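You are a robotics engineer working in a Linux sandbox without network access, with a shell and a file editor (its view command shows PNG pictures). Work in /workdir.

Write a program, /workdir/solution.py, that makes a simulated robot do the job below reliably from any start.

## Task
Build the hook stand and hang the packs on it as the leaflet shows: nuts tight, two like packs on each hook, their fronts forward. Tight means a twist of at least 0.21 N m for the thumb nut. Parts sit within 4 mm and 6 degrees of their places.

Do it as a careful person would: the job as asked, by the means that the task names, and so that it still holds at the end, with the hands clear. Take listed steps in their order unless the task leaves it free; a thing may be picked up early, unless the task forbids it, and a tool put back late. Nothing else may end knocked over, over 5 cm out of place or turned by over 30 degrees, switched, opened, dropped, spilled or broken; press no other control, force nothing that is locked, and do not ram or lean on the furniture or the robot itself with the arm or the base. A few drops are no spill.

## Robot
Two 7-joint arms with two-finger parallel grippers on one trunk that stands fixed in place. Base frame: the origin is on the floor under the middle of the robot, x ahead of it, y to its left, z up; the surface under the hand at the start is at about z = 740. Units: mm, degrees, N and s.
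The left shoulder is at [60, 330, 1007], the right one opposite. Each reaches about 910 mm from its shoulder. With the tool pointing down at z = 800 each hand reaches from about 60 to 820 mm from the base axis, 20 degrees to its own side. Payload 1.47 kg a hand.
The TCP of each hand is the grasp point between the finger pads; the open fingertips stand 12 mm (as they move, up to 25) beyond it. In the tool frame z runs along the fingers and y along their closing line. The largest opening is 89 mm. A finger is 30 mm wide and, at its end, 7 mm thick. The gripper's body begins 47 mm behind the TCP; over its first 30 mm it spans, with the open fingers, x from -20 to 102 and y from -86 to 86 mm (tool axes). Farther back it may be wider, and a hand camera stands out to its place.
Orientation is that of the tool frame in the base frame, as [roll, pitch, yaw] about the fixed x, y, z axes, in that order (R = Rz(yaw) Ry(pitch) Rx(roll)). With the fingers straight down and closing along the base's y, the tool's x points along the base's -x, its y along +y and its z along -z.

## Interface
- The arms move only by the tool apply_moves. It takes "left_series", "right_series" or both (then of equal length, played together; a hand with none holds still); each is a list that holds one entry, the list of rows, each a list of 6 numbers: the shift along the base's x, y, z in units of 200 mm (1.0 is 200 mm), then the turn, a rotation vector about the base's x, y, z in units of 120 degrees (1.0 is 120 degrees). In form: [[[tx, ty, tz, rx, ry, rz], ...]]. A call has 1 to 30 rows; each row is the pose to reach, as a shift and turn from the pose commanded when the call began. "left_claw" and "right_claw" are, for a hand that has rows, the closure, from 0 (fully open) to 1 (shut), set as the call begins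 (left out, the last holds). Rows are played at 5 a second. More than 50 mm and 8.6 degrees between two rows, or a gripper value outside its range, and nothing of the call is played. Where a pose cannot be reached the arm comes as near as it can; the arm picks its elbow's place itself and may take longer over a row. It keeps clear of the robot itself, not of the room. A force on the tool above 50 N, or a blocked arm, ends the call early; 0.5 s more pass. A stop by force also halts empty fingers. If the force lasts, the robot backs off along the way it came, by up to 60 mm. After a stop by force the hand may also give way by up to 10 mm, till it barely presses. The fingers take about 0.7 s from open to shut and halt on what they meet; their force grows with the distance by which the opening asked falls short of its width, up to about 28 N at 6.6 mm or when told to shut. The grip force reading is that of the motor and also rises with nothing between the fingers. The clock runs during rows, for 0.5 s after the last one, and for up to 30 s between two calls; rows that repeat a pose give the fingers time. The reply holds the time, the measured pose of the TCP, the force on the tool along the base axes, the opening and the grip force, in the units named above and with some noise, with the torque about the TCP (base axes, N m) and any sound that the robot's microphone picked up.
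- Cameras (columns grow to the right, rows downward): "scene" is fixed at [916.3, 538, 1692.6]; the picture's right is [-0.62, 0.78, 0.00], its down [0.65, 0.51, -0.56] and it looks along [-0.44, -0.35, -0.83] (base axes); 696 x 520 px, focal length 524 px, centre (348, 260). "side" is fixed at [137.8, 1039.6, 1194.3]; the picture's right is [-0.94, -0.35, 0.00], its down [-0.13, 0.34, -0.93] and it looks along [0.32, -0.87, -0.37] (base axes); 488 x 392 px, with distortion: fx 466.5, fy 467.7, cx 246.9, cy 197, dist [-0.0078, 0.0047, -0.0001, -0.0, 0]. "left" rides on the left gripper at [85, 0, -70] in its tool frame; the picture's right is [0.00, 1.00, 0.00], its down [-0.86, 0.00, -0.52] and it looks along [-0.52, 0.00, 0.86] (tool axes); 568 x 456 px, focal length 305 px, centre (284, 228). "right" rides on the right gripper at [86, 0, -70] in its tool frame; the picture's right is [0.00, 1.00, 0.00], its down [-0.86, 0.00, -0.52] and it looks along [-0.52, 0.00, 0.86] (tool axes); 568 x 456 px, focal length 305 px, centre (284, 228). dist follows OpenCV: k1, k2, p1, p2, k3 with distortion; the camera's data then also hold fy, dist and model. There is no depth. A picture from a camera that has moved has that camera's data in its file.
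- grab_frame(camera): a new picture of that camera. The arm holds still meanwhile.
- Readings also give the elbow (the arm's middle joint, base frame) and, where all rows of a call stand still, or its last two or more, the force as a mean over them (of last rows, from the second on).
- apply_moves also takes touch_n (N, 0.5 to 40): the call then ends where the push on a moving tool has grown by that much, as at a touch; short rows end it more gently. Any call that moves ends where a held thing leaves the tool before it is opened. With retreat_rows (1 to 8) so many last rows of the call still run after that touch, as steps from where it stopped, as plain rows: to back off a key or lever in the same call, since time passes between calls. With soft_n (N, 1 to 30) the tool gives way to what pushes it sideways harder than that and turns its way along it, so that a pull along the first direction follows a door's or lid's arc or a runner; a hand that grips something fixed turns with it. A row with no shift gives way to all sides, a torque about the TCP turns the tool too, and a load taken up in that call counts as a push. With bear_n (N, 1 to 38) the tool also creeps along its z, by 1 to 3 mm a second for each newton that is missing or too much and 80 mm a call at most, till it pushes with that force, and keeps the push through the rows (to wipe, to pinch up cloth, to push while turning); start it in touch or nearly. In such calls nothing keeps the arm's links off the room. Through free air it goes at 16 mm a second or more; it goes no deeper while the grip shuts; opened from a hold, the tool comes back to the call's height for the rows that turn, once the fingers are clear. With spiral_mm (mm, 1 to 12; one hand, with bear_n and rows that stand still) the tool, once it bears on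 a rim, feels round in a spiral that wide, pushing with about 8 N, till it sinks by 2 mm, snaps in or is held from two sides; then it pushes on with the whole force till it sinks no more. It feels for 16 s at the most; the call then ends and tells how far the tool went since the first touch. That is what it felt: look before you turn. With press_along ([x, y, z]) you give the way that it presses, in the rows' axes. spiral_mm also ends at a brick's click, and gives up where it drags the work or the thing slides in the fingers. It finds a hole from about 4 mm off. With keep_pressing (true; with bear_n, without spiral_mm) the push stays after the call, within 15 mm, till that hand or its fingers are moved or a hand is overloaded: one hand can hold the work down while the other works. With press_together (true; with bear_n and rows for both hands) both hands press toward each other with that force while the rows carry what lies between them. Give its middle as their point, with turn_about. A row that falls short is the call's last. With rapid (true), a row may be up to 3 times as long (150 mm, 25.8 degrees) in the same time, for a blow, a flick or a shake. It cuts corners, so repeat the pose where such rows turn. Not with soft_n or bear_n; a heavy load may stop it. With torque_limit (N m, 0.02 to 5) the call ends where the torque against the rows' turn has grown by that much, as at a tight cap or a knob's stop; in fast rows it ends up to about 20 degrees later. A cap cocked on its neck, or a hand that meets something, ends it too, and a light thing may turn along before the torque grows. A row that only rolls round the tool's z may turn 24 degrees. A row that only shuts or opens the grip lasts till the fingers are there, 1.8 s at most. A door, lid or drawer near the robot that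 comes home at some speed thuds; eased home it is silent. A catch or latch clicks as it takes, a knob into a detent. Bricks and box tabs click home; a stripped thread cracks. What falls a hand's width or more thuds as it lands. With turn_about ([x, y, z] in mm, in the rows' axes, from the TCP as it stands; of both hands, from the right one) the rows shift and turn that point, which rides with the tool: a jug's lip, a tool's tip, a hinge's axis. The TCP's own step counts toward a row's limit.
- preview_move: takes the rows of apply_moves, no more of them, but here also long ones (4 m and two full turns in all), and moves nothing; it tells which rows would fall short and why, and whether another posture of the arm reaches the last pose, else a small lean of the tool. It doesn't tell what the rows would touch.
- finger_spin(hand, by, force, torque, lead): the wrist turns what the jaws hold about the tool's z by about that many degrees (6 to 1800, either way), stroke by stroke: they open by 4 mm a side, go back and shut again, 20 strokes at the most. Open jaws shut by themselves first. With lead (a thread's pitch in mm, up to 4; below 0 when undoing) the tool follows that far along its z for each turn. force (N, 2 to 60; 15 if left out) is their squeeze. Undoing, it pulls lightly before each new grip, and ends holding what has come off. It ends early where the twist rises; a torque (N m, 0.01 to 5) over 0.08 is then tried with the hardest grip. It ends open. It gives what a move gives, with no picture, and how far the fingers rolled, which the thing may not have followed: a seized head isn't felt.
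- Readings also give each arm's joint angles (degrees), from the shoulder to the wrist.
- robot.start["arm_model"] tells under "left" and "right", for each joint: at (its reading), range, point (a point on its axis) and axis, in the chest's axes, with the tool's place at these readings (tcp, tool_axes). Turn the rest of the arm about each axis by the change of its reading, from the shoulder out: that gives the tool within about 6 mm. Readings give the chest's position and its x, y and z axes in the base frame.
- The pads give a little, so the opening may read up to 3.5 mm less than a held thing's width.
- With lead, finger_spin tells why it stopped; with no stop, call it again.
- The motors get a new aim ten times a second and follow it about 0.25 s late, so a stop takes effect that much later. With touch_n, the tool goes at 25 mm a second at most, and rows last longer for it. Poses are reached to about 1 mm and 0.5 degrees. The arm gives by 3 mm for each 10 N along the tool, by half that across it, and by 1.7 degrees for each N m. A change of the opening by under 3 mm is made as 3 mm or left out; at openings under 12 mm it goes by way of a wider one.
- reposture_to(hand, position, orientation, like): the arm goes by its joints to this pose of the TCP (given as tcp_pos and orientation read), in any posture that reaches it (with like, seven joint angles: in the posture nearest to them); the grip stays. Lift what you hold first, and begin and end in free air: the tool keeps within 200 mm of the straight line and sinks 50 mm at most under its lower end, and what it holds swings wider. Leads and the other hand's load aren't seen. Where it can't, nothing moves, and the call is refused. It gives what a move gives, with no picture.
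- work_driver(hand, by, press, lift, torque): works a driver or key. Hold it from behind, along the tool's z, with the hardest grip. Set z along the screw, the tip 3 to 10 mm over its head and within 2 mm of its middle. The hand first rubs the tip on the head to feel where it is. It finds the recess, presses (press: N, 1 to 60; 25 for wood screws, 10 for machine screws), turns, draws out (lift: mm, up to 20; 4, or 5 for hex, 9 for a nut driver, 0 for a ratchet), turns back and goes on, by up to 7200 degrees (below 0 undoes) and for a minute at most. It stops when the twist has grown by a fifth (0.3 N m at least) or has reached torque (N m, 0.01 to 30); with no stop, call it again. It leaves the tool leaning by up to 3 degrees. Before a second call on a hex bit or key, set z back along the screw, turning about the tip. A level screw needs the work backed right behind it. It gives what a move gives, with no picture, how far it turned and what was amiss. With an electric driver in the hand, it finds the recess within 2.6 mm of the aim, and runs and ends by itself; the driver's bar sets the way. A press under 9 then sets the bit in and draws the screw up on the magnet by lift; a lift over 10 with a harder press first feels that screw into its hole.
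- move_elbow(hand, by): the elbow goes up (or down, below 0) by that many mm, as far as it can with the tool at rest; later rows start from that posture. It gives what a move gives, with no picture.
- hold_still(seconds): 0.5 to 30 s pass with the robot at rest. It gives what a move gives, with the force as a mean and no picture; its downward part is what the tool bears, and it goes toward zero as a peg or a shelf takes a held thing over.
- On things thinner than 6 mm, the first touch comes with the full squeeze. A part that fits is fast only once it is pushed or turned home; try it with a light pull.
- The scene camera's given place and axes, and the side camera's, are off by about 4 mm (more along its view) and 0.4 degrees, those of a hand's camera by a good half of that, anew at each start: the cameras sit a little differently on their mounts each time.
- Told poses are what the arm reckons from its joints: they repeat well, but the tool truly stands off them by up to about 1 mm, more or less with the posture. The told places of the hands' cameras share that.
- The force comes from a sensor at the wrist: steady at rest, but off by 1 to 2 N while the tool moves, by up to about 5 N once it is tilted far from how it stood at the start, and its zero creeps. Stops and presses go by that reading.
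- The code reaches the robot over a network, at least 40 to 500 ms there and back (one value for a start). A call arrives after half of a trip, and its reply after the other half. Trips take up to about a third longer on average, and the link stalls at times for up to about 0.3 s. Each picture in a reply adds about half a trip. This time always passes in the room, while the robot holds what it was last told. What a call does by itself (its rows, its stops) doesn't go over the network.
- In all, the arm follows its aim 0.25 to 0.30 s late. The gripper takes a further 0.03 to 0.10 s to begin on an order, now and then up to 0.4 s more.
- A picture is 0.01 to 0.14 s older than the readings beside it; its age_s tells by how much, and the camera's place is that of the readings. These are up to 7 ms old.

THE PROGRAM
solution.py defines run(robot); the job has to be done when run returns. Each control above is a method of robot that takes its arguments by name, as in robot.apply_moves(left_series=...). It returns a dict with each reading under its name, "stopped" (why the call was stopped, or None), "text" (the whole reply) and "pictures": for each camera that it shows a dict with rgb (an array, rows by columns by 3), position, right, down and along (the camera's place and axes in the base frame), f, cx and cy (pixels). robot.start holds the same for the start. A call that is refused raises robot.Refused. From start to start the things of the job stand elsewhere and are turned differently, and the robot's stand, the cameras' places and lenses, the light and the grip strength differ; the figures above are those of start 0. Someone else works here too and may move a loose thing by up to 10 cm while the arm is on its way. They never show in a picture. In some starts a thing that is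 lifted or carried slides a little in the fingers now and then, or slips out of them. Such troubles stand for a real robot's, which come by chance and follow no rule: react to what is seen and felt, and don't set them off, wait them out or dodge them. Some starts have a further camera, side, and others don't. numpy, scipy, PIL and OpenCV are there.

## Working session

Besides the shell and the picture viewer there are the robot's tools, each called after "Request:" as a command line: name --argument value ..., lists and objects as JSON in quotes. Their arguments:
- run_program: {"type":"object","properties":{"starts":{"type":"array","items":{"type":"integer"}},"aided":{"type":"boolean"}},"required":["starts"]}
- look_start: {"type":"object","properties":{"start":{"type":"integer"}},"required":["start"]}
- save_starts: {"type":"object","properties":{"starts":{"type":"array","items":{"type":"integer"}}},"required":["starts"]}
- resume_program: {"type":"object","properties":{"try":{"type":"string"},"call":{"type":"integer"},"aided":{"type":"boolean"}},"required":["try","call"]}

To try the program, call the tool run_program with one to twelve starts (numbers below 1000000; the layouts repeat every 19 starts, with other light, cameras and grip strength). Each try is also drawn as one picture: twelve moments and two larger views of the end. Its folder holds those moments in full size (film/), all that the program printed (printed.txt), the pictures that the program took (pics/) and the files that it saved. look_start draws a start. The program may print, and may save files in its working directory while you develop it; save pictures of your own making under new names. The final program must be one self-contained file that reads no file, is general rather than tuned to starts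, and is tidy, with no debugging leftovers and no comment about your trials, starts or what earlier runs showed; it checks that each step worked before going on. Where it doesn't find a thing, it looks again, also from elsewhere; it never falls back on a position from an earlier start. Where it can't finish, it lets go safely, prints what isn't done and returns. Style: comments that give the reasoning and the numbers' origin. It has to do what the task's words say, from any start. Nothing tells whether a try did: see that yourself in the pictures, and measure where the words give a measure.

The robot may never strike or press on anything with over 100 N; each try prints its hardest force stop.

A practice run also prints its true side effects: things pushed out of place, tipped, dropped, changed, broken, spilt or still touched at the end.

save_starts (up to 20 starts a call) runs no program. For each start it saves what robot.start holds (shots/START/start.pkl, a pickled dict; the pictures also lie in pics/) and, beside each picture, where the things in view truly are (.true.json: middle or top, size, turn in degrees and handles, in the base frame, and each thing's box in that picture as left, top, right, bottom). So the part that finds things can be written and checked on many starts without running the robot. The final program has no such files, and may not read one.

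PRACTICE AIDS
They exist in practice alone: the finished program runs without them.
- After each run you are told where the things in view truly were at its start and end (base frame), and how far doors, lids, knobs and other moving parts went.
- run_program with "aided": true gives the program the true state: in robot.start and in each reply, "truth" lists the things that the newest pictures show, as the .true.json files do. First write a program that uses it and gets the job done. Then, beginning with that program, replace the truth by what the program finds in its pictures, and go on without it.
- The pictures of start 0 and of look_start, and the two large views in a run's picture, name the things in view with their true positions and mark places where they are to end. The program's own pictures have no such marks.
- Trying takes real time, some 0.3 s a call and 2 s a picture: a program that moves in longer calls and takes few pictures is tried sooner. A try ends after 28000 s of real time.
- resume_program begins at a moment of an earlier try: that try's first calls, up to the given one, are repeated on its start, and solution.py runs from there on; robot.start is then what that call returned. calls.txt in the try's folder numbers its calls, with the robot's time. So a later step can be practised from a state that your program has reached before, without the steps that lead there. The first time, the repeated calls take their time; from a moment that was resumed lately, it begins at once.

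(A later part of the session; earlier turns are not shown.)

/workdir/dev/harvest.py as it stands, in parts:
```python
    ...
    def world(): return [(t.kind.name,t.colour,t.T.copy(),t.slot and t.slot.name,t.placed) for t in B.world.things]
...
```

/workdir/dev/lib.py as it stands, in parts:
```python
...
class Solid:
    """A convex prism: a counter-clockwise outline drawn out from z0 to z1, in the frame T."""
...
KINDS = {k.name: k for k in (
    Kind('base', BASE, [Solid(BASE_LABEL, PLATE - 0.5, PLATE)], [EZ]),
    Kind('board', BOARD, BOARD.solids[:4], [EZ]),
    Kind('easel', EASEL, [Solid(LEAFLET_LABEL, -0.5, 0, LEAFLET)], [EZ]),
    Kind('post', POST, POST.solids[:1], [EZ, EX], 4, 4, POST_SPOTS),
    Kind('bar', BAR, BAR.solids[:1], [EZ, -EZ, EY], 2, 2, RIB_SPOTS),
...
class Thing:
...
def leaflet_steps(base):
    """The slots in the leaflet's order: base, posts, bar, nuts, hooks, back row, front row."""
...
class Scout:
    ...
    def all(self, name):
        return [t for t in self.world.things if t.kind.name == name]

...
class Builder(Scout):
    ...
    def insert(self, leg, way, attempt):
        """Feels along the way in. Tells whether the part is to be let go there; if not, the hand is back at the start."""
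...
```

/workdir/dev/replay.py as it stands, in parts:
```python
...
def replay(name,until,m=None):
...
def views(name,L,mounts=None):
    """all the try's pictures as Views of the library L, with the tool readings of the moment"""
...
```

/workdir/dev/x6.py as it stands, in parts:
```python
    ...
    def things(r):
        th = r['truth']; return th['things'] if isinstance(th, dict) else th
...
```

View /tmp/a.png

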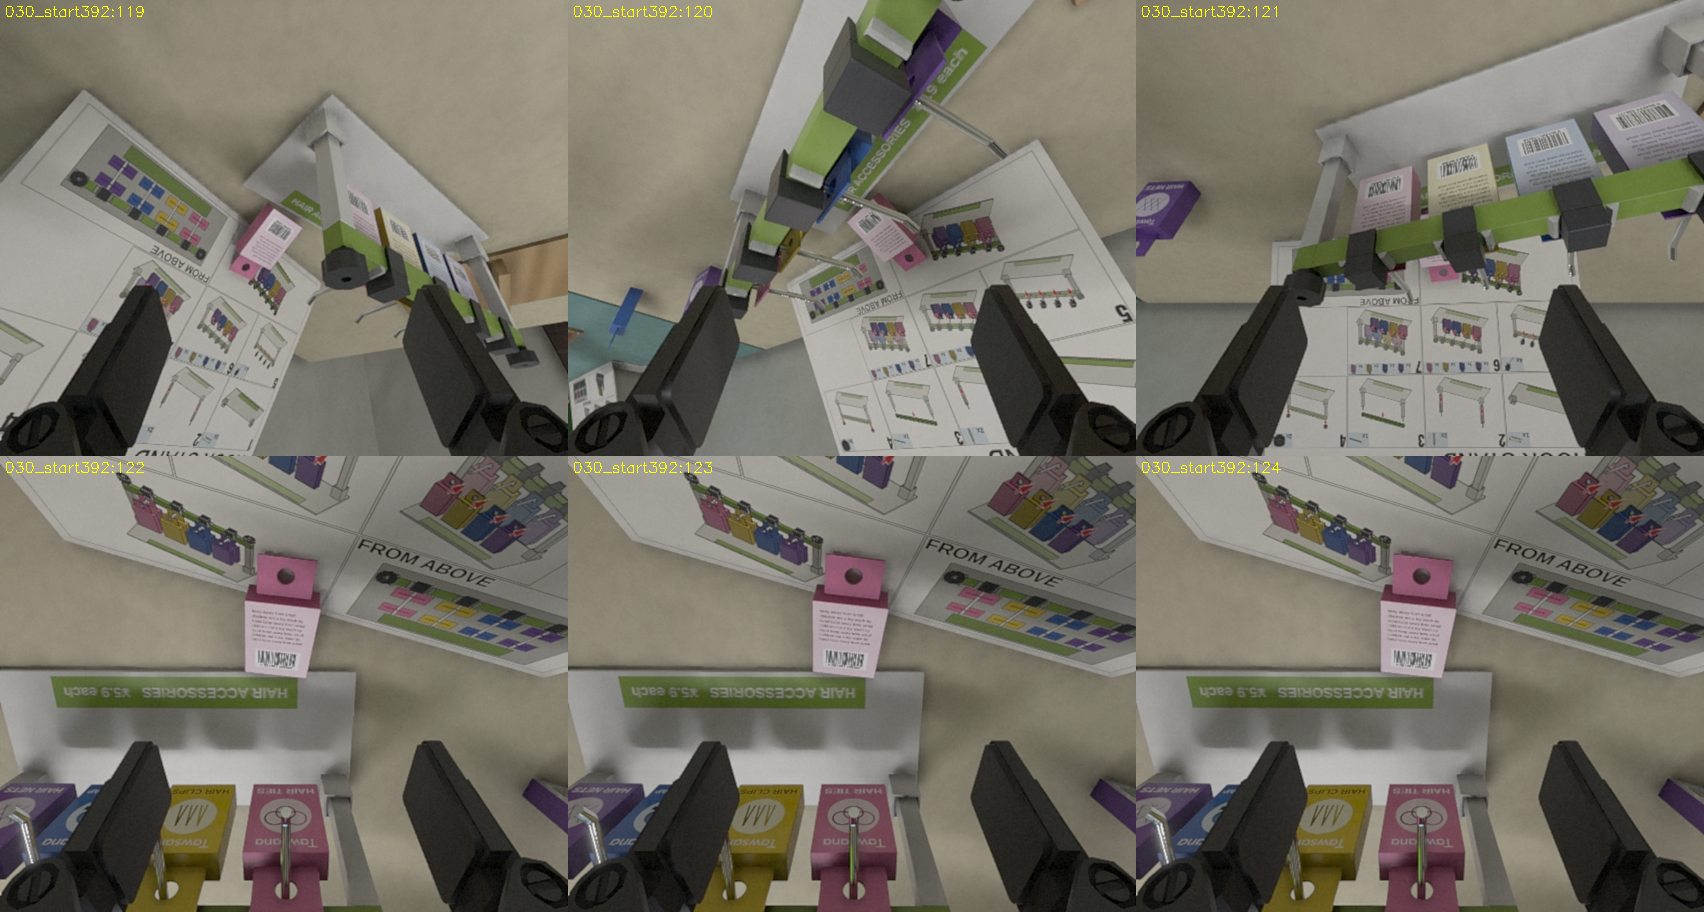

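```bash
cd /workdir; cat src/d_find.py
```

```text
# ---------------------------------------------------------------- finding things by their colour and outline
# Colours are logarithms of red and blue over green, less those of the table, which takes out the light and the cast.

HUES = {'pink': (37, 17), 'purple': (71, 17), 'blue': (120, 25), 'yellow': (-81, 16), 'green': (-118, 21)}
GRID = 3.0
GRID_X, GRID_Y = np.arange(150, 1100, GRID), np.arange(-800, 800, GRID)


def ramp(x, low, high):
    return np.clip((x - low) / (high - low), 0, 1)


def log_colours(view):
    return np.log(cv2.GaussianBlur(view.rgb.astype(np.float32), (0, 0), 0.9) + 3)


def table_colour(views):
    """The table's is the commonest colour in the pictures."""
    c = np.vstack([log_colours(v)[::6, ::6][~covered(v)[::6, ::6]] for v in views])
    tint = c[:, ::2] - c[:, 1:2]
    counts, r, b = np.histogram2d(*tint.T, bins=80, range=((-0.4, 0.4), (-0.6, 0.2)))
    i, j = np.unravel_index(ndimage.gaussian_filter(counts, 1.5).argmax(), counts.shape)
    return np.median(c[norm(tint - (r[i], b[j])) < 0.04], 0)


def covered(view, bodies=None):
    """The pixels that these bodies take up (by default the fingers)."""
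    if bodies is None:
        if view.fingers is None:
            view.fingers = covered(view, [(view.hand, view.tool)])
        return view.fingers
    uv = np.stack(np.meshgrid(*[np.arange(1.5, n, 4) for n in view.size]), -1)
    rays, hit = view.rays(uv.reshape(-1, 2)), np.zeros(uv.shape[:2], np.uint8)
    for shape, T in bodies:
        hit |= np.isfinite(shape.entry(T, view.origin, rays, 3.0)).reshape(hit.shape)
    return cv2.resize(hit, tuple(view.size), interpolation=cv2.INTER_NEAREST) > 0


def colour_map(view, colour):
    """For each pixel, from 0 to 1, how well it has the colour. The view keeps the last such map."""
    if colour != view.colour:
        c = log_colours(view) - view.camera.table
        red, blue, bright = c[..., 0] - c[..., 1], c[..., 2] - c[..., 1], c.mean(-1)
        depth, hue = np.hypot(red, blue), np.degrees(np.arctan2(blue, red))
        if colour in HUES:
            m = ramp(depth, 0.24, 0.4) * ramp(HUES[colour][1] - np.abs(hue - HUES[colour][0]), -2, 2)
        elif colour == 'wood':
            m = ramp(red, 0.06, 0.11) * ramp(blue, 0.1, 0.04) * ramp(blue / np.maximum(red, 0.01), -3.2, -2.4)
        elif colour == 'table':
            m = ramp(depth, 0.1, 0.06) * ramp(bright, -0.9, -0.7)
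        elif colour == 'grey':
            m = ramp(depth, 0.45, 0.35) * ramp(bright, -1.0, -0.8)
        else:
            # Dark parts are darker than their surroundings and, unlike shadows, bluer.
            around = cv2.resize(bright, None, fx=0.125, fy=0.125, interpolation=cv2.INTER_AREA)
            around = cv2.morphologyEx(np.clip(around, -0.6, 0.1), cv2.MORPH_CLOSE, np.ones((15, 15)))
            darkness = cv2.resize(around, tuple(view.size)) - bright + 1.5 * np.minimum(blue, 0.25)
            m = ramp(darkness, 0.6, 0.9) * ramp(depth, 0.5, 0.38)
        if colour not in ('table', 'dark', 'grey'):
            # Labels and print are holes in the colour.
            m = np.maximum(m, ndimage.binary_fill_holes(m > 0.5) & (m <= 0.5))
        view.colour, view.map = colour, np.uint8(255 * m)
    return view.map / np.float32(255)


def silhouette(view, solids):
    """The pixels that these (solid, pose) pairs take up, with 2 mm to spare."""
    mask = np.zeros(view.size[::-1], np.uint8)
    for solid, T in solids:
        V = carry(T, solid.V + 2 * unit(solid.V - solid.V.mean(0)))
        if carry(inv(view.T), V)[:, 2].min() > 20:
            cv2.fillConvexPoly(mask, cv2.convexHull(np.int32(view.project(V).round())), 1)
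    return mask > 0


def evidence(view, colour, known, table=None):
    """+1 where a pixel has the colour and -1 where not; 0 where a known thing explains it or may be in the way."""
    e = 2 * colour_map(view, colour) - 1
    if table and colour in ('yellow', 'dark'):
        # The floor is yellowish and the room is dark, so these colours only count against the table's top.
        rows, columns = np.nonzero(e > 0)
        e[rows, columns] *= table.distance(view.on_level(np.c_[columns, rows], TABLE)) < -4
    e[covered(view) | covered(view, [(t.shape, t.T) for t in known if t.shape is EASEL])] = 0
    e[silhouette(view, [(s, t.T) for t in known if t.colour == colour for s in t.kind.marked])] = 0
    # Any thing has dark places, so there the dark colour tells nothing either way.
    e[silhouette(view, [(s, t.T) for t in known if t.kind.loose for s in t.shape.solids]) & ((e < 0) | (colour == 'dark'))] = 0
    return e


def votes(views, maps, z):
    """For a grid of points at one height: the mean evidence of the pictures that see them."""
    total, seen = np.zeros((2, len(GRID_X), len(GRID_Y)), np.float32)
    for view, e in zip(views, maps):
        K = np.array([[view.f, 0, view.c[0]], [0, view.f, view.c[1]], [0, 0, 1]])
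        H = K @ inv(view.T)[:3] @ np.array([[0, GRID, GRID_X[0]], [GRID, 0, GRID_Y[0]], [0, 0, z], [0, 0, 1]])
        ahead = H[2, 0] * np.arange(len(GRID_Y)) + H[2, 1] * np.arange(len(GRID_X))[:, None] + H[2, 2] > 30
        e = cv2.warpPerspective(e, H, total.shape[::-1], flags=cv2.INTER_LINEAR | cv2.WARP_INVERSE_MAP) * ahead
        total, seen = total + e, seen + (e != 0)
    return np.where(seen >= min(2, len(views)), total / np.maximum(seen, 1), -1)


def table_outline(views):
    """The table's top, as the smallest rectangle round the large patches of its colour."""
    top = votes(views, [evidence(v, 'table', []) for v in views], TABLE) > 0
    labels, _ = ndimage.label(cv2.morphologyEx(np.uint8(top), cv2.MORPH_OPEN, np.ones((15, 15))))
    i, j = np.nonzero((labels > 0) & (np.bincount(labels.ravel())[labels] * GRID ** 2 > 150 ** 2))
    corners = cv2.boxPoints(cv2.minAreaRect(np.float32(np.c_[GRID_X[i], GRID_Y[j]])))
    return Solid(cv2.convexHull(corners)[:, 0], -1e4, 1e4)


def patches(views, maps, heights, lenient):
    """Areas and middles of the places that have the colour from most sides, the largest first.

    Glare, or a thing in front, may hide the colour from many sides. If lenient, the places where about half do follow.
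    """
    level, found = np.max([votes(views, maps, TABLE + z) for z in heights], 0), []
    for level in (level, np.minimum(level + 0.5, 1))[:1 + lenient]:
        # Widening the patches bridges the bar's ribs.
        labels, _ = ndimage.label(ndimage.binary_dilation(level > 0.25))
        more = []
        for k, window in enumerate(ndimage.find_objects(labels), 1):
            weight = np.maximum(level[window], 0) ** 2 * (labels[window] == k)
            corner = np.array([GRID_X[window[0].start], GRID_Y[window[1].start]])
            more.append((weight.sum() * GRID ** 2, corner + GRID * np.array(ndimage.center_of_mass(weight))))
        found += sorted(more, key=lambda f: -f[0])
    return found


def best_views(views, point, radius, bodies, count):
    """Indices of a few pictures that show the place well and from different sides."""
    P = point + 0.6 * radius * np.array([(0, 0, 0), (1, 0, 0), (-1, 0, 0), (0, 1, 0), (0, -1, 0)]) + 5 * EZ
    worth = np.array([v.sees(P, bodies).mean() ** 2 / norm(v.origin - point) for v in views])
    ways, chosen = unit([v.origin - point for v in views]), []
    while len(chosen) < count and worth.max() > 1e-4:
        chosen.append(worth.argmax())
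        worth = worth * (0.4 + 0.6 * ramp(norm(ways - ways[chosen[-1]]), 0, 0.7))
        worth[chosen] = 0
    return chosen


class Cutout:
    """The evidence round one point, at a size that suits a kind of thing."""

    def __init__(self, view, e, kind, point, reach):
        self.view, self.kind = view, kind
        self.mm = max(1.3, kind.radius / 45)
        self.zoom = norm(point - view.origin) / view.f / self.mm
        self.centre = view.project(point)
        self.half, self.room = int(1.4 * kind.radius / self.mm), int(1.8 * reach / self.mm)
        size = 2 * (self.half + self.room) + 1
        self.e = cv2.warpAffine(e, np.c_[self.zoom * np.eye(2), size // 2 - self.zoom * self.centre], (size, size))
        self.rate = (view.project(point + np.eye(3)) - self.centre) * self.zoom

    def outline(self, T, half):
        image = np.zeros((2 * half + 1,) * 2, np.float32)
        layers = [(solid.V, 1) for solid in self.kind.marked]
        if self.kind.shape is PACK and carry(inv(T), self.view.origin)[1] > 11:
            layers.append((PACK_BACK, 0))
        for V, shade in layers:
            uv = (self.view.project(carry(T, V)) - self.centre) * self.zoom + half
            cv2.fillConvexPoly(image, cv2.convexHull(np.int32(uv * 16)), shade, cv2.LINE_8, 4)
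        return image

    def gains(self, T, shifts):
        """The evidence (in square mm) inside the thing's outline, for each of these shifts from T."""
        sums = cv2.matchTemplate(self.e, self.outline(T, self.half), cv2.TM_CCORR)
        return sample(sums, (shifts @ self.rate + self.room)[None])[0] * self.mm ** 2

    def overlap(self, T):
        """What the thing's outline and the colour next to it have in common, and what they cover together."""
        inside = self.outline(T, self.half + self.room)
        near = cv2.dilate(inside, np.ones((9, 9)))
        if self.kind.shape is BAR:
            # The ribs also fit one pitch further along, so colour beyond the ends weighs heavily.
            for x in (HOOK_X[0] - HOOK_X[1], HOOK_X[1] - HOOK_X[0]):
                near += 4 * (near == 0) * self.outline(T @ pose(x * EX), self.half + self.room)
        has, told = np.maximum(self.e, 0), np.abs(self.e)
        return np.array([(inside * has).sum(), (inside * told + (near - inside) * has).sum()])


def wire_seen(T, views, others=()):
    """The share of a hook's wire that shows as a line in the pictures."""
    P = carry(T, np.linspace(WIRE[0] + (0, -6, 0), WIRE[1], 20))
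    seen = [0.0] * 6
    for view in views:
        Q = P[view.sees(P, list(others) + [(SADDLE, T)])]
        if len(Q):
            across = unit(np.cross(Q - view.origin, T[:3, 1]))
            c = view.shades(view.project(Q[:, None] + np.linspace(-5.5, 5.5, 12)[:, None] * across[:, None]))
            # A line stands out from both its sides; the edge of another thing does from one only.
            seen += list(ramp(np.minimum(*[norm(c[:, 3:-3] - c[:, [k]]) for k in (0, -1)]).max(1), 8, 22))
    return np.mean(seen)


def marks_seen(kind, T, colour, views, others=()):
    """From -1 to 1, how well the spots that tell a thing's sides apart agree with the pictures."""
    total, count = 0.0, 0.1
    for (points, normal, sign), view in itertools.product(kind.spots, views):
        P = carry(T, points)
        facing = unit(view.origin - P.mean(0)) @ T[:3, :3] @ normal
        P = P[view.sees(P, others)]
        if facing > 0.15 and len(P):
            total += sign * facing * (2 * sample(colour_map(view, colour), view.project(P)[None]) - 1).sum()
            count += facing * len(P)
    return total / count


def front_seen(T, views, others):
    """Above 0 if a pack's front is where T has it, below 0 if it is reversed, and about 0 if the pictures do not tell.

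    The glossy faces mirror their surroundings, which may hide or feign the colour, but does not feign the disc's rim.
    """
    total = 0.0
    for view, side in itertools.product(views, (-1, 1)):
        face = T @ pose((0, 10.9 * side, DISC_Z), FACING_FRONT)
        facing = side * unit(view.origin - face[:3, 3]) @ T[:3, 1]
        rims = []
        for z in (-3, 0, 3) if facing > 0.12 else ():
            inner, outer = (carry(face, np.c_[circle(DISC_R + d, 24) + (0, z), np.zeros(24)]) for d in (-2.5, 2.5))
            ok = view.sees(inner, others) & view.sees(outer, others)
            if ok.sum() >= 14:
                a, b = (view.shades(view.project(P[ok])[None])[0] for P in (inner, outer))
                rims.append(np.median(2 * np.log(a / b), 0).max())
        if rims:
            # A front's disc is over 20 % brighter than its ground in one channel; a back shows under 10 %, as glare may.
            total -= side * (ramp(max(rims), 0.13, 0.24) - 0.6 * ramp(max(rims), 0.09, 0.05) * ramp(facing, 0.18, 0.28))
    return total


def faced(T, views, others):
    """A pack's pose, turned round if the pictures say so."""
    return T @ pose(R=turn(EZ, 180)) if front_seen(T, views, others) < -0.25 else T


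def likely(kind, T, colour, views, others):
    """From 0 to 1: do the details fit this pose, and is there room for the thing?"""
    V = carry(T, kind.shape.V)
    depth = max([TABLE - V[:, 2].min()] + [-shape.distance(carry(inv(S), V)).min() for shape, S in others if shape is not EASEL])
    if kind.shape is HOOK:
        detail = wire_seen(T, views, others)
    else:
        detail = marks_seen(kind, T, colour, views, others) if kind.spots else 1
    return (0.6 + 0.4 * detail) * (1 - 0.5 * ramp(depth, 3, 8))


def orientations(kind, anyhow):
    step = np.clip(600 / kind.radius, 4, 15) if kind.loose else 3.0
    for R in kind.rests:
        span = 360 / len(kind.alike) if abs(R[2, 2]) > 0.9 else 360
        yield from (turn(EZ, a) @ R for a in np.arange(0, span, step))
    if anyhow:
        yield from Rotation.random(anyhow, random_state=1).as_matrix()


def level_under(point, known):
    """The height of the table, the board or the base plate at a place."""
    for thing in known:
        if thing.shape in (BOARD, BASE):
            plate = thing.shape.solids[0]
            if plate.distance(np.r_[carry(inv(thing.T), point)[:2], plate.V[:, 2].mean()]) < 0:
                return TABLE + plate.V[:, 2].max()
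    return TABLE


def settle(kind, T, views, known, reaches=FINE):
    """Fits a loose thing. It is taken to lie flat on what is under it unless the pictures clearly say otherwise."""
    others = [(t.shape, t.T) for t in known]
    if not kind.loose:
        return fit(kind.shape, T, views, ON_TABLE, others, reaches)
    free, share = fit(kind.shape, T, views, ANY_WAY, others, reaches)
    # The edge of its shadow may have drawn the free fit away, so a flat guess gets a try of its own.
    for S, near, steps, least in ((free, 4, FINE[1:], share - 0.05), (T, 9, reaches, share + 0.03)):
        up = max((R @ twin[:3, :3] for R in kind.rests for twin in kind.twins), key=lambda R: R[2] @ S[2, :3])[2]
        up, middle = S[:3, :3] @ up, carry(S, kind.middle)
        flat = kind.resting(lying(up) @ S[:3, :3], middle[:2], level_under(middle, known))
        if kind.differ(S, flat)[0] < near and angle(up, EZ) < 8:
            flat, flat_share = fit(kind.shape, flat, views, ON_TABLE, others, steps)
            if flat_share > least:
                return flat, flat_share
    return free, share


def floor_of(kind, T):
    """How far over the table a thing is to be sought again; 0 for one on the ground."""
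    height = lowest(kind.shape, T) - TABLE
    return height if height > 29 else 0


def match(kind, colour, xy, views, maps, known, floor=0, anyhow=0, seeds=()):
    """The pose near xy that best explains the pictures, and how well it does (0 to 1)."""
    others = [(t.shape, t.T) for t in known]
    level = TABLE + floor if floor else level_under(np.r_[xy, 0], known)
    point = np.r_[xy, level + min(kind.middle[2], 30)]
    chosen = best_views(views, point, kind.radius, others, 5)
    if not chosen:
        return None, 0.0
    reach = np.clip(0.7 * kind.radius, 20, 60)
    views, cutouts = [views[i] for i in chosen], [Cutout(views[i], maps[i], kind, point, reach + 15) for i in chosen]
    across = np.linspace(-reach, reach, 21)
    lifts = np.arange(-24 if floor else TABLE - level, 29, 4.0) if kind.loose else [0.0]
    shifts = np.array(list(itertools.product(across, across, lifts)))
    ranked = []
    for R in orientations(kind, anyhow):
        T = kind.resting(R, xy, level)
        centred = point - carry(T, kind.middle)
        # A picture in which something unknown hides the thing must not outvote the others.
        gains = sum(np.maximum(g, 0.2 * g) for g in (c.gains(shifted(T, centred), shifts - centred) for c in cutouts))
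        ranked.append((gains.max(), shifted(T, shifts[gains.argmax()])))
    ranked.sort(key=lambda r: -r[0])
    tried = []
    for gain, T in ranked:
        if len(tried) >= 8 + anyhow // 40 or gain < max((0.7 if len(tried) > 1 else 0.3) * ranked[0][0], 1.0):
            break
        if all(kind.differ(T, S)[1] >= 25 for S in tried):
            tried.append(T)
    best = None, 0.0
    for T in list(seeds) + tried:
        T, share = settle(kind, T, views, known, COARSE[1:])
        turns = [T @ S for S in kind.twins[:len(kind.twins) // len(kind.alike)]]
        detail, T = max(((likely(kind, S, colour, views, others), S) for S in turns), key=lambda d: d[0])
        common, both = sum(c.overlap(T) for c in cutouts)
        quality = share * detail * common / max(both, 1)
        if quality > best[1]:
            best = T, quality
    return best


def leaning_bars(views, maps, known):
    """A guess at a bar that leans in any way, from the largest green streak in each picture."""
    streaks, lines = [], []
    for view, e in zip(views, maps):
        labels, _ = ndimage.label(ndimage.binary_dilation(e > 0.5, iterations=4))
        rows, columns = np.nonzero((labels == np.bincount(labels[e > 0.5], minlength=1).argmax()) & (e > 0.5))
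        if len(rows) > 300:
            rays = unit(view.rays(np.c_[columns, rows]))
            streaks.append((len(rows), view.origin, rays, np.linalg.svd(rays, full_matrices=False)[2][2]))
    # A streak spans a plane with its camera, and the bar lies where two such planes meet.
    for (_, a, A, m), (_, b, B, n) in itertools.combinations(sorted(streaks, key=lambda s: -s[0])[:6], 2):
        if abs(m @ n) < 0.96:
            d = unit(np.cross(m, n))
            P = np.vstack([o + rays * (normal @ (other - o)) / (rays @ normal)[:, None]
                           for o, rays, other, normal in ((a, A, b, n), (b, B, a, m))])
            p = np.linalg.solve([m, n, d], [m @ a, n @ b, 0])
            first, last = np.percentile(P @ d, (1, 99))
            lines.append((abs(last - first - 2 * BAR.high[0]), p + (first + last) / 2 * d, d))
    guesses, others = [], [(t.shape, t.T) for t in known]
    for _, p, d in sorted(lines, key=lambda line: line[0])[:2]:
        y, near = unit(np.cross(EZ, d)), [views[i] for i in best_views(views, p, BAR.radius, others, 4)]
        for a, x in itertools.product(range(0, 360, 45), (-12, 0, 12)) if near else ():
            T = pose(p, np.c_[d, y, np.cross(d, y)] @ turn(EX, a)) @ pose((x, 0, -BAR_TOP / 2))
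            guesses.append(fit(BAR, T, near, ANY_WAY, others, COARSE[1:5]))
    return [T for T, share in sorted(guesses, key=lambda g: -g[1])[:1]]


# The heights over the table at which to sift for each kind, and the least area (square mm) that counts.
SIFT = {'board': ([8], 10000), 'base': ([7], 1000), 'easel': ([20, 26], 100), 'bar': ([8, 16, 24], 500),
        'hook': ([12, 22, 42], 60), 'nut': ([12, 22, 42], 60), 'pack': ([12, 24, 45, 66], 100)}
ON_STAND = 135.0                 # height of the bar and the wires over the table


def find(names, colour, views, world, where, floor=0, anyhow=0, seeds=()):
    """Things of these kinds and this colour that are not yet known, as (quality, thing).

    They are sought at the seeds and at points that pass where(); anyhow is the number of odd leans to try.
    """
    (heights, least), known = SIFT[names[0]], world.known()
    maps = [evidence(v, colour, known, world.table) for v in views]
    places = []
    for area, xy in patches(views, maps, np.add(heights, floor), anyhow > 0 or not KINDS[names[0]].loose):
        if area > least and where(np.r_[xy, TABLE + 10]) and all(norm(xy - place[0]) > 12 for place in places):
            places.append((xy, floor, anyhow, []))
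    if names == ['bar'] and anyhow:
        seeds = list(seeds) + leaning_bars(views, maps, known)
    found = []
    for xy, *how in [(T[:2, 3], floor_of(KINDS[names[0]], T), 0, [T]) for T in seeds] + places[:12]:
        tries = [(KINDS[name], *match(KINDS[name], colour, xy, views, maps, known, *how)) for name in names]
        kind, T, quality = max(tries, key=lambda t: t[2])
        if T is not None:
            found.append((quality, Thing(kind, colour, T)))
    return sorted(found, key=lambda f: -f[0])


# A post is as grey as the base and takes on the colours round it, so it is sought by its long edges.

def long_edges(view, known, table):
    """Straight edges over the table that belong to no known thing, as the rays through their two ends."""
    flat = [t for t in known if t.shape in (BASE, BOARD)]
    taken = np.uint8(covered(view) | covered(view, [(t.shape, t.T) for t in known if t not in flat]))
    for t in flat:
        for uv in view.project(carry(t.T, t.shape.P[view.edge_points(t.shape, t.T)])):
            cv2.circle(taken, np.int32(uv.round()), 3, 1, -1)
    found = cv2.createLineSegmentDetector(quant=1.2).detect(np.uint8(view.image.mean(-1) / 66))[0]
    ends = np.reshape([] if found is None else found, (-1, 2, 2))
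    ends = ends[(norm(ends[:, 0] - ends[:, 1]) > 25) & (table.distance(view.on_level(ends, TABLE)).min(1) < -10)]
    return view.rays(np.reshape([e for e in ends if sample(taken, np.linspace(*e, 10)[None]).mean() < 0.4], (-1, 2, 2)))


def shared_edges(views, known, table):
    """The middles and directions of the edges that two pictures share, the longest first."""
    found = []
    for (a, A), (b, B) in itertools.combinations([(v.origin, long_edges(v, known, table)) for v in views], 2):
        # An edge spans a plane with its camera. The rays through its ends meet the other edge's plane in two points.
        m, n = (unit(np.cross(rays[:, 0], rays[:, 1])) for rays in (A, B))
        i, j = np.nonzero(np.abs(m @ n.T) < 0.985)
        P = np.concatenate([o + rays * ((normal @ (other - o))[:, None, None] / (rays @ normal[..., None] + 1e-9))
                            for o, rays, other, normal in ((a, A[i], b, n[j]), (b, B[j], a, m[i]))], 1)
        d = unit(np.cross(m[i], n[j]))
        s = np.sort((P @ d[..., None]).reshape(-1, 2, 2))
        common, whole = s[..., 1].min(1) - s[..., 0].max(1), np.ptp(s, (1, 2))
        ok = (common > 20) & (whole < POST_TOP) & (np.abs(P[..., 2] - TABLE - 80).max(1) < 90) & (table.distance(P).max(1) < 30)
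        found += zip(common[ok] ** 2 / whole[ok], P[ok].mean(1), d[ok])
    edges = []
    for _, p, d in sorted(found, key=lambda f: -f[0]):
        if all(norm(np.cross(p - q, e)) > 4 or abs(d @ e) < 0.99 for q, e in edges):
            edges.append((p, d))
    return edges


def post_quality(T, share, views, known):
    """A post is grey, and it rests on something. Only when it is upright can it be in a holder or a socket."""
    others, upright = [(t.shape, t.T) for t in known], tilt_of(T) < 5
    room = min([lowest(POST, T) - (level_under(T[:3, 3], known) if upright else TABLE)]
               + [gap(POST, T, shape, S, 12) for shape, S in others if not (upright and shape in (BASE, BOARD))])
    # A picture of a whole post has some 250 edge points; a few of them fit anywhere.
    seen = ramp(sum(len(v.edge_points(POST, T, others)) for v in views), 100, 350)
    return share * seen * (0.35 + 0.2 * marks_seen(KINDS['post'], T, 'grey', views, others)) * (1 - 0.5 * ramp(abs(room), 3, 8))


def match_post(guesses, views, known):
    """The best pose for a post from these guesses, and its quality. Its long edges also fit when it is shifted or reversed."""
    kind, others = KINDS['post'], [(t.shape, t.T) for t in known]
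    views = [views[i] for i in best_views(views, carry(guesses[0], kind.middle), kind.radius, others, 4)]
    fits = [fit(POST, T, views, ANY_WAY, others, COARSE[2:5]) for T in guesses if views]
    T, share = max(fits, key=lambda f: f[1], default=(guesses[0], 0))
    if share < 0.25:
        return T, 0.0
    shifts = [T @ pose((kind.middle[2] + z) * EZ, turn(EX, a)) @ pose(-kind.middle) for z in range(-50, 51, 5) for a in (0, 180)]
    shifts.sort(key=lambda S: -post_quality(*fit(POST, S, views, ANY_WAY, others, (3,)), views, known))
    fits = [settle(kind, S, views, known) for S in shifts[:4]]
    return max(((T, post_quality(T, share, views, known)) for T, share in fits), key=lambda f: f[1])


def best_post(edges, views, known):
    """The post that best explains one of the longest edges, as (quality, thing)."""
    found = [(np.eye(4), 0.0)]
    for p, d in edges[:12]:
        x = unit(np.cross(d, EZ) + 1e-6 * EX)
        # The edge may be any of the four, and the post rolled in any way.
        frames = [pose(p, np.c_[x, np.cross(d, x), d] @ turn(EZ, a)) for a in range(0, 360, 45)]
        found.append(match_post([T @ pose((8, 8, -POST_SHOULDER / 2)) for T in frames], views, known))
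    T, quality = max(found, key=lambda f: f[1])
    # The best of so many tries is flattered by chance.
    return 0.8 * quality, Thing(KINDS['post'], 'grey', T)


def find_posts(views, world, seeds, *without):
    """Posts as (quality, thing), as long as more are asked for: those at the seeds, one in the open, one against the easel."""
    for T, quality in sorted((match_post([T], views, world.known(*without)) for T in seeds), key=lambda f: -f[1]):
        yield quality, Thing(KINDS['post'], 'grey', T)
    known = world.known(*without)
    yield best_post(shared_edges(views, known, world.table), views, known)
    for easel in (t for t in known if t.shape is EASEL):
        # The leaflet's print has edges too, but they lie in its face.
        edges = shared_edges(views, world.known(easel, *without), world.table)
        yield best_post([(p, d) for p, d in edges if 6 < EASEL.distance(carry(inv(easel.T), p)) < 80], views, known)
```

```bash
cd /workdir; sed -n 1,166p src/b_parts.py; cat dev/t_stock.py
```

```text
# ---------------------------------------------------------------- the parts
# Sizes were measured in hand-camera pictures. In each part's frame z is up from its foot and -y is its front.

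TABLE = 740.0
PLATE = 6.8                      # top of the base plate, on which the posts stand
SOCKET_X, SOCKET_Y, SOCKET_TOP = 146.0, 45.0, 39.0
POST_SHOULDER, POST_TOP = 127.5, 159.0
BAR_TOP = 20.0
HOOK_X = (-99.0, -33.0, 33.0, 99.0)            # middles between the bar's pairs of ribs
SADDLE_ROOF, SADDLE_TOP = 19.3, 31.7
WIRE = np.array([(0, -11.5, 6.3), (0, -71.0, 8.3), (0, -80.5, 13.5)])    # root, bend and tip
WIRE_R = 2.5
SAG = 3.5                        # degrees by which a loaded hook tips forward, from the saddle's play on the bar
NUT_TOP = 18.0
PACK_BOX, PACK_HOLE, HOLE_R = 70.0, 85.7, 6.0
DISC_Z, DISC_R = 37.0, 18.0      # the white disc on a pack's front
# The leaflet's view from above gives the packs' colours from left to right, and their two rows from the bar's middle.
COLOURS, ROWS = ('pink', 'yellow', 'blue', 'purple'), (-22.2, -63.2)
BOARD_TOP, HOLDER_X, RAIL_Y, RAIL_TOP = 8.0, 35.0, -135.0, 36.0

FACING_FRONT = np.c_[EX, EZ, -EY]              # a frame whose x-y plane is a front face
LEAFLET = pose(R=turn(EX, 60))                 # the sheet's plane on its easel
LEAFLET_LABEL = rectangle(48, 155, 19, 34)     # the base's label in the view from above, which is drawn to half size
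BASE_LABEL = rectangle(-110, 110, -65, -35.2)
PACK_BACK = np.array([(-25.9, 10.9, 0), (25.9, 10.9, 0), (25.9, 10.9, PACK_BOX), (-25.9, 10.9, PACK_BOX)])


def make_base():
    solids = [box(-161.3, 161.3, -69.5, 69.5, 3, PLATE)]
    lines = drawn(BASE_LABEL, pose((0, 0, PLATE)))
    for x in (-SOCKET_X, SOCKET_X):
        solids.append(box(x - 12.5, x + 12.5, SOCKET_Y - 12.5, SOCKET_Y + 12.5, PLATE, SOCKET_TOP))
        lines += drawn(rectangle(-10.4, 10.4, -10.4, 10.4), pose((x, SOCKET_Y, SOCKET_TOP)))
    return Shape(solids, lines, 3.0)


def make_bar():
    solids = [box(-154, 154, -7.9, 7.9, 0, BAR_TOP)]
    lines = []
    for x in (-SOCKET_X, SOCKET_X):
        lines += drawn(rectangle(-3.5, 3.5, -3.5, 3.5), pose((x, 0, BAR_TOP)))
    for middle, side in itertools.product(HOOK_X, (-14.5, 14.5)):
        x = middle + side
        rib = [(x - 2.9, BAR_TOP), (x + 2.9, BAR_TOP), (x + 1.1, 24.2), (x - 1.1, 24.2)]
        solids.append(Solid(rib, -7.9, 7.9, pose(R=FACING_FRONT)))
    return Shape(solids, lines, 2.5)


def make_saddle():
    return [box(-9.9, 9.9, -11.4, 11.4, SADDLE_ROOF, SADDLE_TOP),
            box(-9.9, 9.9, -11.4, -8.6, 0, SADDLE_ROOF), box(-9.9, 9.9, 8.6, 11.4, 0, SADDLE_ROOF)]


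def make_pack():
    lines = []
    for side in (0, 180):
        lines += drawn(circle(HOLE_R) + (0, PACK_HOLE), pose(R=turn(EZ, side)) @ pose((0, -1, 0), FACING_FRONT))
    return Shape([box(-25.9, 25.9, -10.9, 10.9, 0, PACK_BOX), box(-18.9, 18.9, -1, 1, PACK_BOX, 98.5)], lines)


def make_board():
    """The fixed board on which the posts come, with their two holders, a rail and two pins."""
    solids = [box(-68, 148, -260, 30, 0, BOARD_TOP), box(-58, 138, RAIL_Y - 7.5, RAIL_Y + 7.5, BOARD_TOP, RAIL_TOP)]
    solids += [box(x - 15, x + 15, -15, 15, BOARD_TOP, RAIL_TOP) for x in (-HOLDER_X, HOLDER_X)]
    return Shape(solids, step=4.0, plain=[rod((108, y, BOARD_TOP), (108, y, 18), 2.5) for y in (0, -62)])


def make_easel():
    body = Solid([(2, 0), (200, 0), (165, 277), (160, 277)], -210, 210, pose(R=np.c_[EY, EZ, EX]))
    lines = sum((drawn(r, LEAFLET) for r in (rectangle(-210, 210, 7, 320), rectangle(22, 181, 17, 85.5), LEAFLET_LABEL)), [])
    return Shape([], lines, 6.0, plain=[body])


BASE, BAR, PACK, BOARD, EASEL = make_base(), make_bar(), make_pack(), make_board(), make_easel()
POST = Shape([box(-8, 8, -8, 8, 0, POST_SHOULDER), rod((0, 0, POST_SHOULDER), (0, 0, POST_TOP), 3)])
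SADDLE = Shape(make_saddle(), step=1.5)
# The bright wire mirrors its surroundings, and its edges are only steady from close by.
HOOK = Shape(make_saddle(), step=1.5, plain=[rod(a, b, WIRE_R) for a, b in zip(WIRE, WIRE[1:])])
NEAR_HOOK = Shape(HOOK.solids, step=1.5)
NUT = Shape([rod((0, 0, 5), (0, 0, NUT_TOP), 13.5), rod((0, 0, 0), (0, 0, 5), 9)],
            drawn(circle(3.2, 12), pose((0, 0, NUT_TOP))) + drawn(circle(3.2, 12), pose(R=turn(EX, 180))), 1.5)


def lying(up):
    """The axes of a thing that lies with this one of its own pointing up."""
    return from_rotvec(unit(np.cross(up, EZ) + 1e-6 * EX) * angle(up, EZ))


class Kind:
    """A sort of thing.

    marked: its solids that bear the colour it is sought by; ups: the axes that may point up when it lies at rest;
    folds: how often its outline repeats round z; alike: how often the part itself does;
    spots: (points, their face's normal, +1 if they have the colour or -1 if not), which tell its sides apart.
    """

    def __init__(self, name, shape, marked, ups, folds=1, alike=1, spots=()):
        self.name, self.shape, self.marked, self.spots = name, shape, marked, spots
        self.loose = len(ups) > 1
        V = np.vstack([s.V for s in marked])
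        self.middle = (V.min(0) + V.max(0)) / 2
        self.radius = norm(V - self.middle).max()
        self.rests = [lying(up) for up in ups]
        self.twins = [pose(R=turn(EZ, 360 * i / folds)) for i in range(folds)]
        self.alike = [pose(R=turn(EZ, 360 * i / alike)) for i in range(alike)]

    def resting(self, R, xy, level):
        """The pose with these axes that lies on the level, its middle over xy."""
        return pose(np.r_[xy - (R @ self.middle)[:2], level - self.loose * (self.shape.V @ R[2]).min()], R)

    def differ(self, A, B):
        """How far apart two poses look: mm at the middle, and degrees."""
        return norm(carry(A, self.middle) - carry(B, self.middle)), min(apart(A @ S, B)[1] for S in self.twins)


# The bar's ribs are white. A pack's front has its full colour round a white disc, and its back is pale.
RIB_SPOTS = [([(x + d, y, z) for x in HOOK_X for d in (-14.5, 14.5)], normal, sign)
             for y, z, normal, sign in ((0, 22, EZ, -1), (0, 0, -EZ, 1), (-8, 8, -EY, 1), (8, 8, EY, 1))]
FACE_SPOTS = [(list(itertools.product((-21, -18, 18, 21), [11 * side], (18, 48, 52, 55))), side * EY, -side) for side in (-1, 1)]
POST_SPOTS = [([8 * n + z * EZ for z in (30, 65, 100)], n, 1) for n in (EX, EY, -EX, -EY)]
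KINDS = {k.name: k for k in (
    Kind('base', BASE, [Solid(BASE_LABEL, PLATE - 0.5, PLATE)], [EZ]),
    Kind('board', BOARD, BOARD.solids[:4], [EZ]),
    Kind('easel', EASEL, [Solid(LEAFLET_LABEL, -0.5, 0, LEAFLET)], [EZ]),
    Kind('post', POST, POST.solids[:1], [EZ, EX], 4, 4, POST_SPOTS),
    Kind('bar', BAR, BAR.solids[:1], [EZ, -EZ, EY], 2, 2, RIB_SPOTS),
    Kind('nut', NUT, NUT.solids, [EZ, -EZ, EX], 12, 12),
    Kind('hook', HOOK, HOOK.solids[:3], [EZ, -EZ, EX, -EY], 2),
    Kind('pack', PACK, PACK.solids, [EZ, EY, -EY, EX, -EX], 2, 1, FACE_SPOTS))}
STOCK = {('board', 'wood'): 1, ('base', 'green'): 1, ('bar', 'green'): 1, ('easel', 'green'): 1,
         **{('pack', colour): 2 for colour in COLOURS}, ('hook', 'dark'): 4, ('nut', 'dark'): 2, ('post', 'grey'): 2}


class Thing:
    def __init__(self, kind, colour, T):
        self.kind, self.shape, self.colour, self.T = kind, kind.shape, colour, T
        self.slot = None         # the slot that it is in, well seated or not
        self.placed = False      # whether it has been seen to sit as it should
        self.seen_by = None      # the arm that has measured it; the two arms reckon about 1.5 mm apart

    def __str__(self):
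        return f'{self.colour} pack' if self.shape is PACK else self.kind.name

    @property
    def middle(self):
        return carry(self.T, self.kind.middle)


# ---------------------------------------------------------------- the hand (tool frame)

OPEN = 89.0
DOWN = np.diag([-1.0, 1.0, -1.0])
# The hand camera's nominal place; the columns are the picture's right, down and along.
MOUNT = pose((85.6, 0, -70), np.c_[EY, unit((-0.856, 0, -0.517)), unit((-0.517, 0, 0.856))])
# The open fingers' outline as their own camera sees it: each pad's end and far edge, and the finger's back.
PAD_EDGES = [np.linspace(a, b, 8) * (1, side, 1) for side in (1, -1) for a, b in (
    ((-11, 44.4, 10.5), (11, 44.4, 10.5)), ((-14.2, 44.4, 7), (-14.2, 44.4, -18)), ((15, 52, 9), (15, 52, 0)))]
PAD_POINTS, PAD_TANGENTS = np.vstack(PAD_EDGES), np.vstack([unit(np.gradient(P, axis=0)) for P in PAD_EDGES])
HANDS = {}


def fingertip(opening):
    """How far the fingertips stand beyond the TCP: they swing on 55 mm links, from 12 mm (open) to 25."""
    return np.sqrt(55.0 ** 2 - (35.5 - (OPEN - opening) / 2) ** 2) - 30.0
"""first survey of recorded tries (or old survey sets by number) -> what is found, against the truth"""
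import sys,time; sys.path.insert(0,'/workdir/dev')
from replay import *
import lib as L
from lib import *
import data
NAMES={'base':'base','post':'post','crossbar':'bar','saddle':'hook','pack':'pack'}
def stock(name):
    if name.isdigit():
        d,cams,vs=data.load(int(name)); vs=[v for v in vs if v.tag=='survey']; start,truth=d['start'],d['truth']
    else:
        vs,cams,R=views(name,L); vs=vs[:20]; start=R.start; truth=start.get('truth',[])
    class S: pass
    S.start=start; B=Builder(S)
    for a in B.arms: a.camera=cams[a.name]; a.camera.table=table_colour([v for v in vs if v.name==a.name])
    B.world.table=table_outline(vs); B.find_base(vs)
    return B,vs,truth,start
if __name__=='__main__':
  for name in sys.argv[1:]:
    t0=time.process_time(); B,vs,truth,start=stock(name)
    if not B.base: print(name,'NO BASE'); continue
    Q={}; f0=B.candidates
    def f(*a):
        for q,t in f0(*a): Q[t]=q; yield q,t
    B.candidates=f; B.take_stock(vs)
    err=[]
    for t in truth:
        k=next(v for a,v in NAMES.items() if a in t['name']); c=np.array(t['centre'])
        e=min([norm(carry(x.T,x.shape.middle)-c) for x in B.all(k)]+[999])
        if e>3.5: err.append((k,round(e,1)))
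    low=sorted((round(q,2),str(t)) for t,q in Q.items() if t in B.world.things)[:3]; rej=sorted(((round(q,2),str(t)) for t,q in Q.items() if t not in B.world.things),reverse=True)[:3]
    print(name,'missing',[k for k in STOCK if B.missing(*k)],'err',err,'low',low,'rej',rej,'posts',[round(q,2) for t,q in Q.items() if t.shape is POST],'nuts',[(*t.middle.round().astype(int).tolist(),round(tilt_of(t.T))) for t in B.all('nut')],f'{time.process_time()-t0:.0f}s'.replace('np.float64',''),flush=True)
    if name.isdigit(): pickle.dump(dict(start=start,table=B.world.table.V[:4,:2],things=[(t.kind.name,t.colour,t.T) for t in B.world.things]),open(f'/workdir/dev/world{name}.pkl','wb'))
```

```bash
cd /workdir; cat > dev/snap.py <<'E'
"""snap.py try call: pickles the builder's state there; load(name,call,L) rebuilds it with library L"""
import sys; sys.path.insert(0,'/workdir/dev')
from replay import *
def save(name,call):
    B,m=replay(name,call)
    pickle.dump(dict(things=[(t.kind.name,t.colour,t.T,t.slot.name if t.slot else None,t.placed) for t in B.world.things],
        lost=[(t.kind.name,t.colour,t.T) for t in B.lost],table=B.world.table.V[:4,:2],
        arms=[dict(cam={k:v for k,v in vars(a.camera).items()},T=a.T,q=a.q,aim=a.aim,opening=a.opening) for a in B.arms],
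        active=B.arms.index(B.active)),open(f'/tmp/snap_{name}_{call}.pkl','wb'))
def load(name,call,L):
    d=pickle.load(open(f'/tmp/snap_{name}_{call}.pkl','rb')); vs,cams,R=views(name,L); B=L.Builder(R)
    for a,s in zip(B.arms,d['arms']):
        a.camera=cams[a.name]; vars(a.camera).update(s['cam']); a.T,a.q,a.aim,a.opening=s['T'],s['q'],s['aim'],s['opening']
    B.active=B.arms[d['active']]; B.world.table=L.Solid(d['table'],-1e4,1e4)
    for k,c,T,s,p in d['things']: B.world.things.append(L.Thing(L.KINDS[k],c,T))
    B.base=B.all('base')[0]; B.slots=L.leaflet_steps(B.base)
    for t,(k,c,T,s,p) in zip(B.world.things,d['things']):
        for slot in B.slots:
            if slot.name==s: slot.thing,t.slot,t.placed,slot.fast=t,slot,p,True
    B.lost=[L.Thing(L.KINDS[k],c,T) for k,c,T in d['lost']]
    return B,vs
if __name__=='__main__': save(sys.argv[1],int(sys.argv[2]))
E
(python3 dev/snap.py 030_start392 543 | tail -1 &  (python3 dev/snap.py 030_start390 400 | tail -1;  python3 dev/snap.py 030_start393 644 | tail -1) ; wait); ls /tmp/snap*; sed -n 1,75p src/c_fit.py
```

```text
The crossbar sits 1.4 mm and 0.4 degrees off its place.
The pink pack is not where it was.
The front pink pack sits 0.8 mm and 0.7 degrees off its place.
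/tmp/snap_030_start390_400.pkl
/tmp/snap_030_start392_543.pkl
/tmp/snap_030_start393_644.pkl


# ---------------------------------------------------------------- pictures, and fitting shapes to their edges

class Camera:
    """What has been learnt about one hand's camera: its place on the hand and its colour cast."""

    def __init__(self):
        self.mount, self.table = MOUNT, None


class View:
    """One picture of a hand camera."""

    def __init__(self, camera, picture, tcp, opening):
        self.camera, self.rgb, self.opening = camera, picture['rgb'], opening
        self.f = picture['f']
        self.c = np.array([picture['cx'], picture['cy']]) - 0.5
        self.size = np.array(self.rgb.shape[1::-1])
        if 'dist' in picture:
            K = np.array([[self.f, 0, self.c[0]], [0, picture['fy'], self.c[1]], [0, 0, 1]])
            square = np.array([[self.f, 0, self.c[0]], [0, self.f, self.c[1]], [0, 0, 1]])
            self.rgb = cv2.undistort(self.rgb, K, np.asarray(picture['dist'], float), None, square)
        # The place is taken from the TCP, so that what is seen and where the hand goes share one error.
        axes = Rotation.from_matrix(np.c_[picture['right'], picture['down'], picture['along']]).as_matrix()
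        self.tool = pose(tcp, axes @ MOUNT[:3, :3].T)
        self.hand = hand_shape(opening)[1]
        # The root evens out the grain between dark and bright places. Whole numbers, in 64ths, take less memory.
        self.image = np.uint16(64 * cv2.GaussianBlur(16 * np.sqrt(self.rgb.astype(np.float32) + 4), (0, 0), 0.6))
        self.fingers, self.colour, self.map = None, None, None

    @property
    def T(self):
        return self.tool @ self.camera.mount

    @property
    def origin(self):
        return self.T[:3, 3]

    def project(self, P):
        q = carry(inv(self.T), P)
        return self.c + self.f * q[..., :2] / np.maximum(q[..., 2:], 1.0)

    def rays(self, uv):
        uv = np.asarray(uv, float)
        return np.concatenate([(uv - self.c) / self.f, np.ones_like(uv[..., :1])], -1) @ self.T[:3, :3].T

    def shades(self, uv):
        return sample(self.image, uv) / np.float32(64)

    def on_level(self, uv, z):
        d = self.rays(uv)
        return self.origin + d * (z - self.origin[2]) / np.minimum(d[..., 2:], -1e-3)

    def sees(self, P, others=(), border=5):
        """Which points lie in the picture, and behind neither the fingers nor the other things."""
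        uv = self.project(P)
        ok = ((uv > border) & (uv < self.size - border)).all(1)
        i = np.flatnonzero(ok)
        for shape, T, grow in [(self.hand, self.tool, 1.5)] + [(s, T, 1.0) for s, T in others]:
            hidden = shape.entry(T, self.origin, P[i] - self.origin, grow) < 1
            ok[i[hidden]] = False
            i = i[~hidden]
        return ok

    def edge_points(self, shape, T, others=()):
        """Indices of the shape's edge points that this picture shows."""
        d = unit(carry(inv(T), self.origin) - shape.P)
        a, b = (d * shape.F).sum(1), (d * shape.G).sum(1)
        i = np.flatnonzero(np.where(shape.smooth, a * b < 0, np.maximum(a, b) > 0.05))
        P = carry(T, shape.P[i])
        ok = self.sees(P, others)
        return i[ok][shape.entry(T, self.origin, P[ok] - self.origin, -0.15) >= 1]

    def find_edges(self, P, tangents, reach):
```

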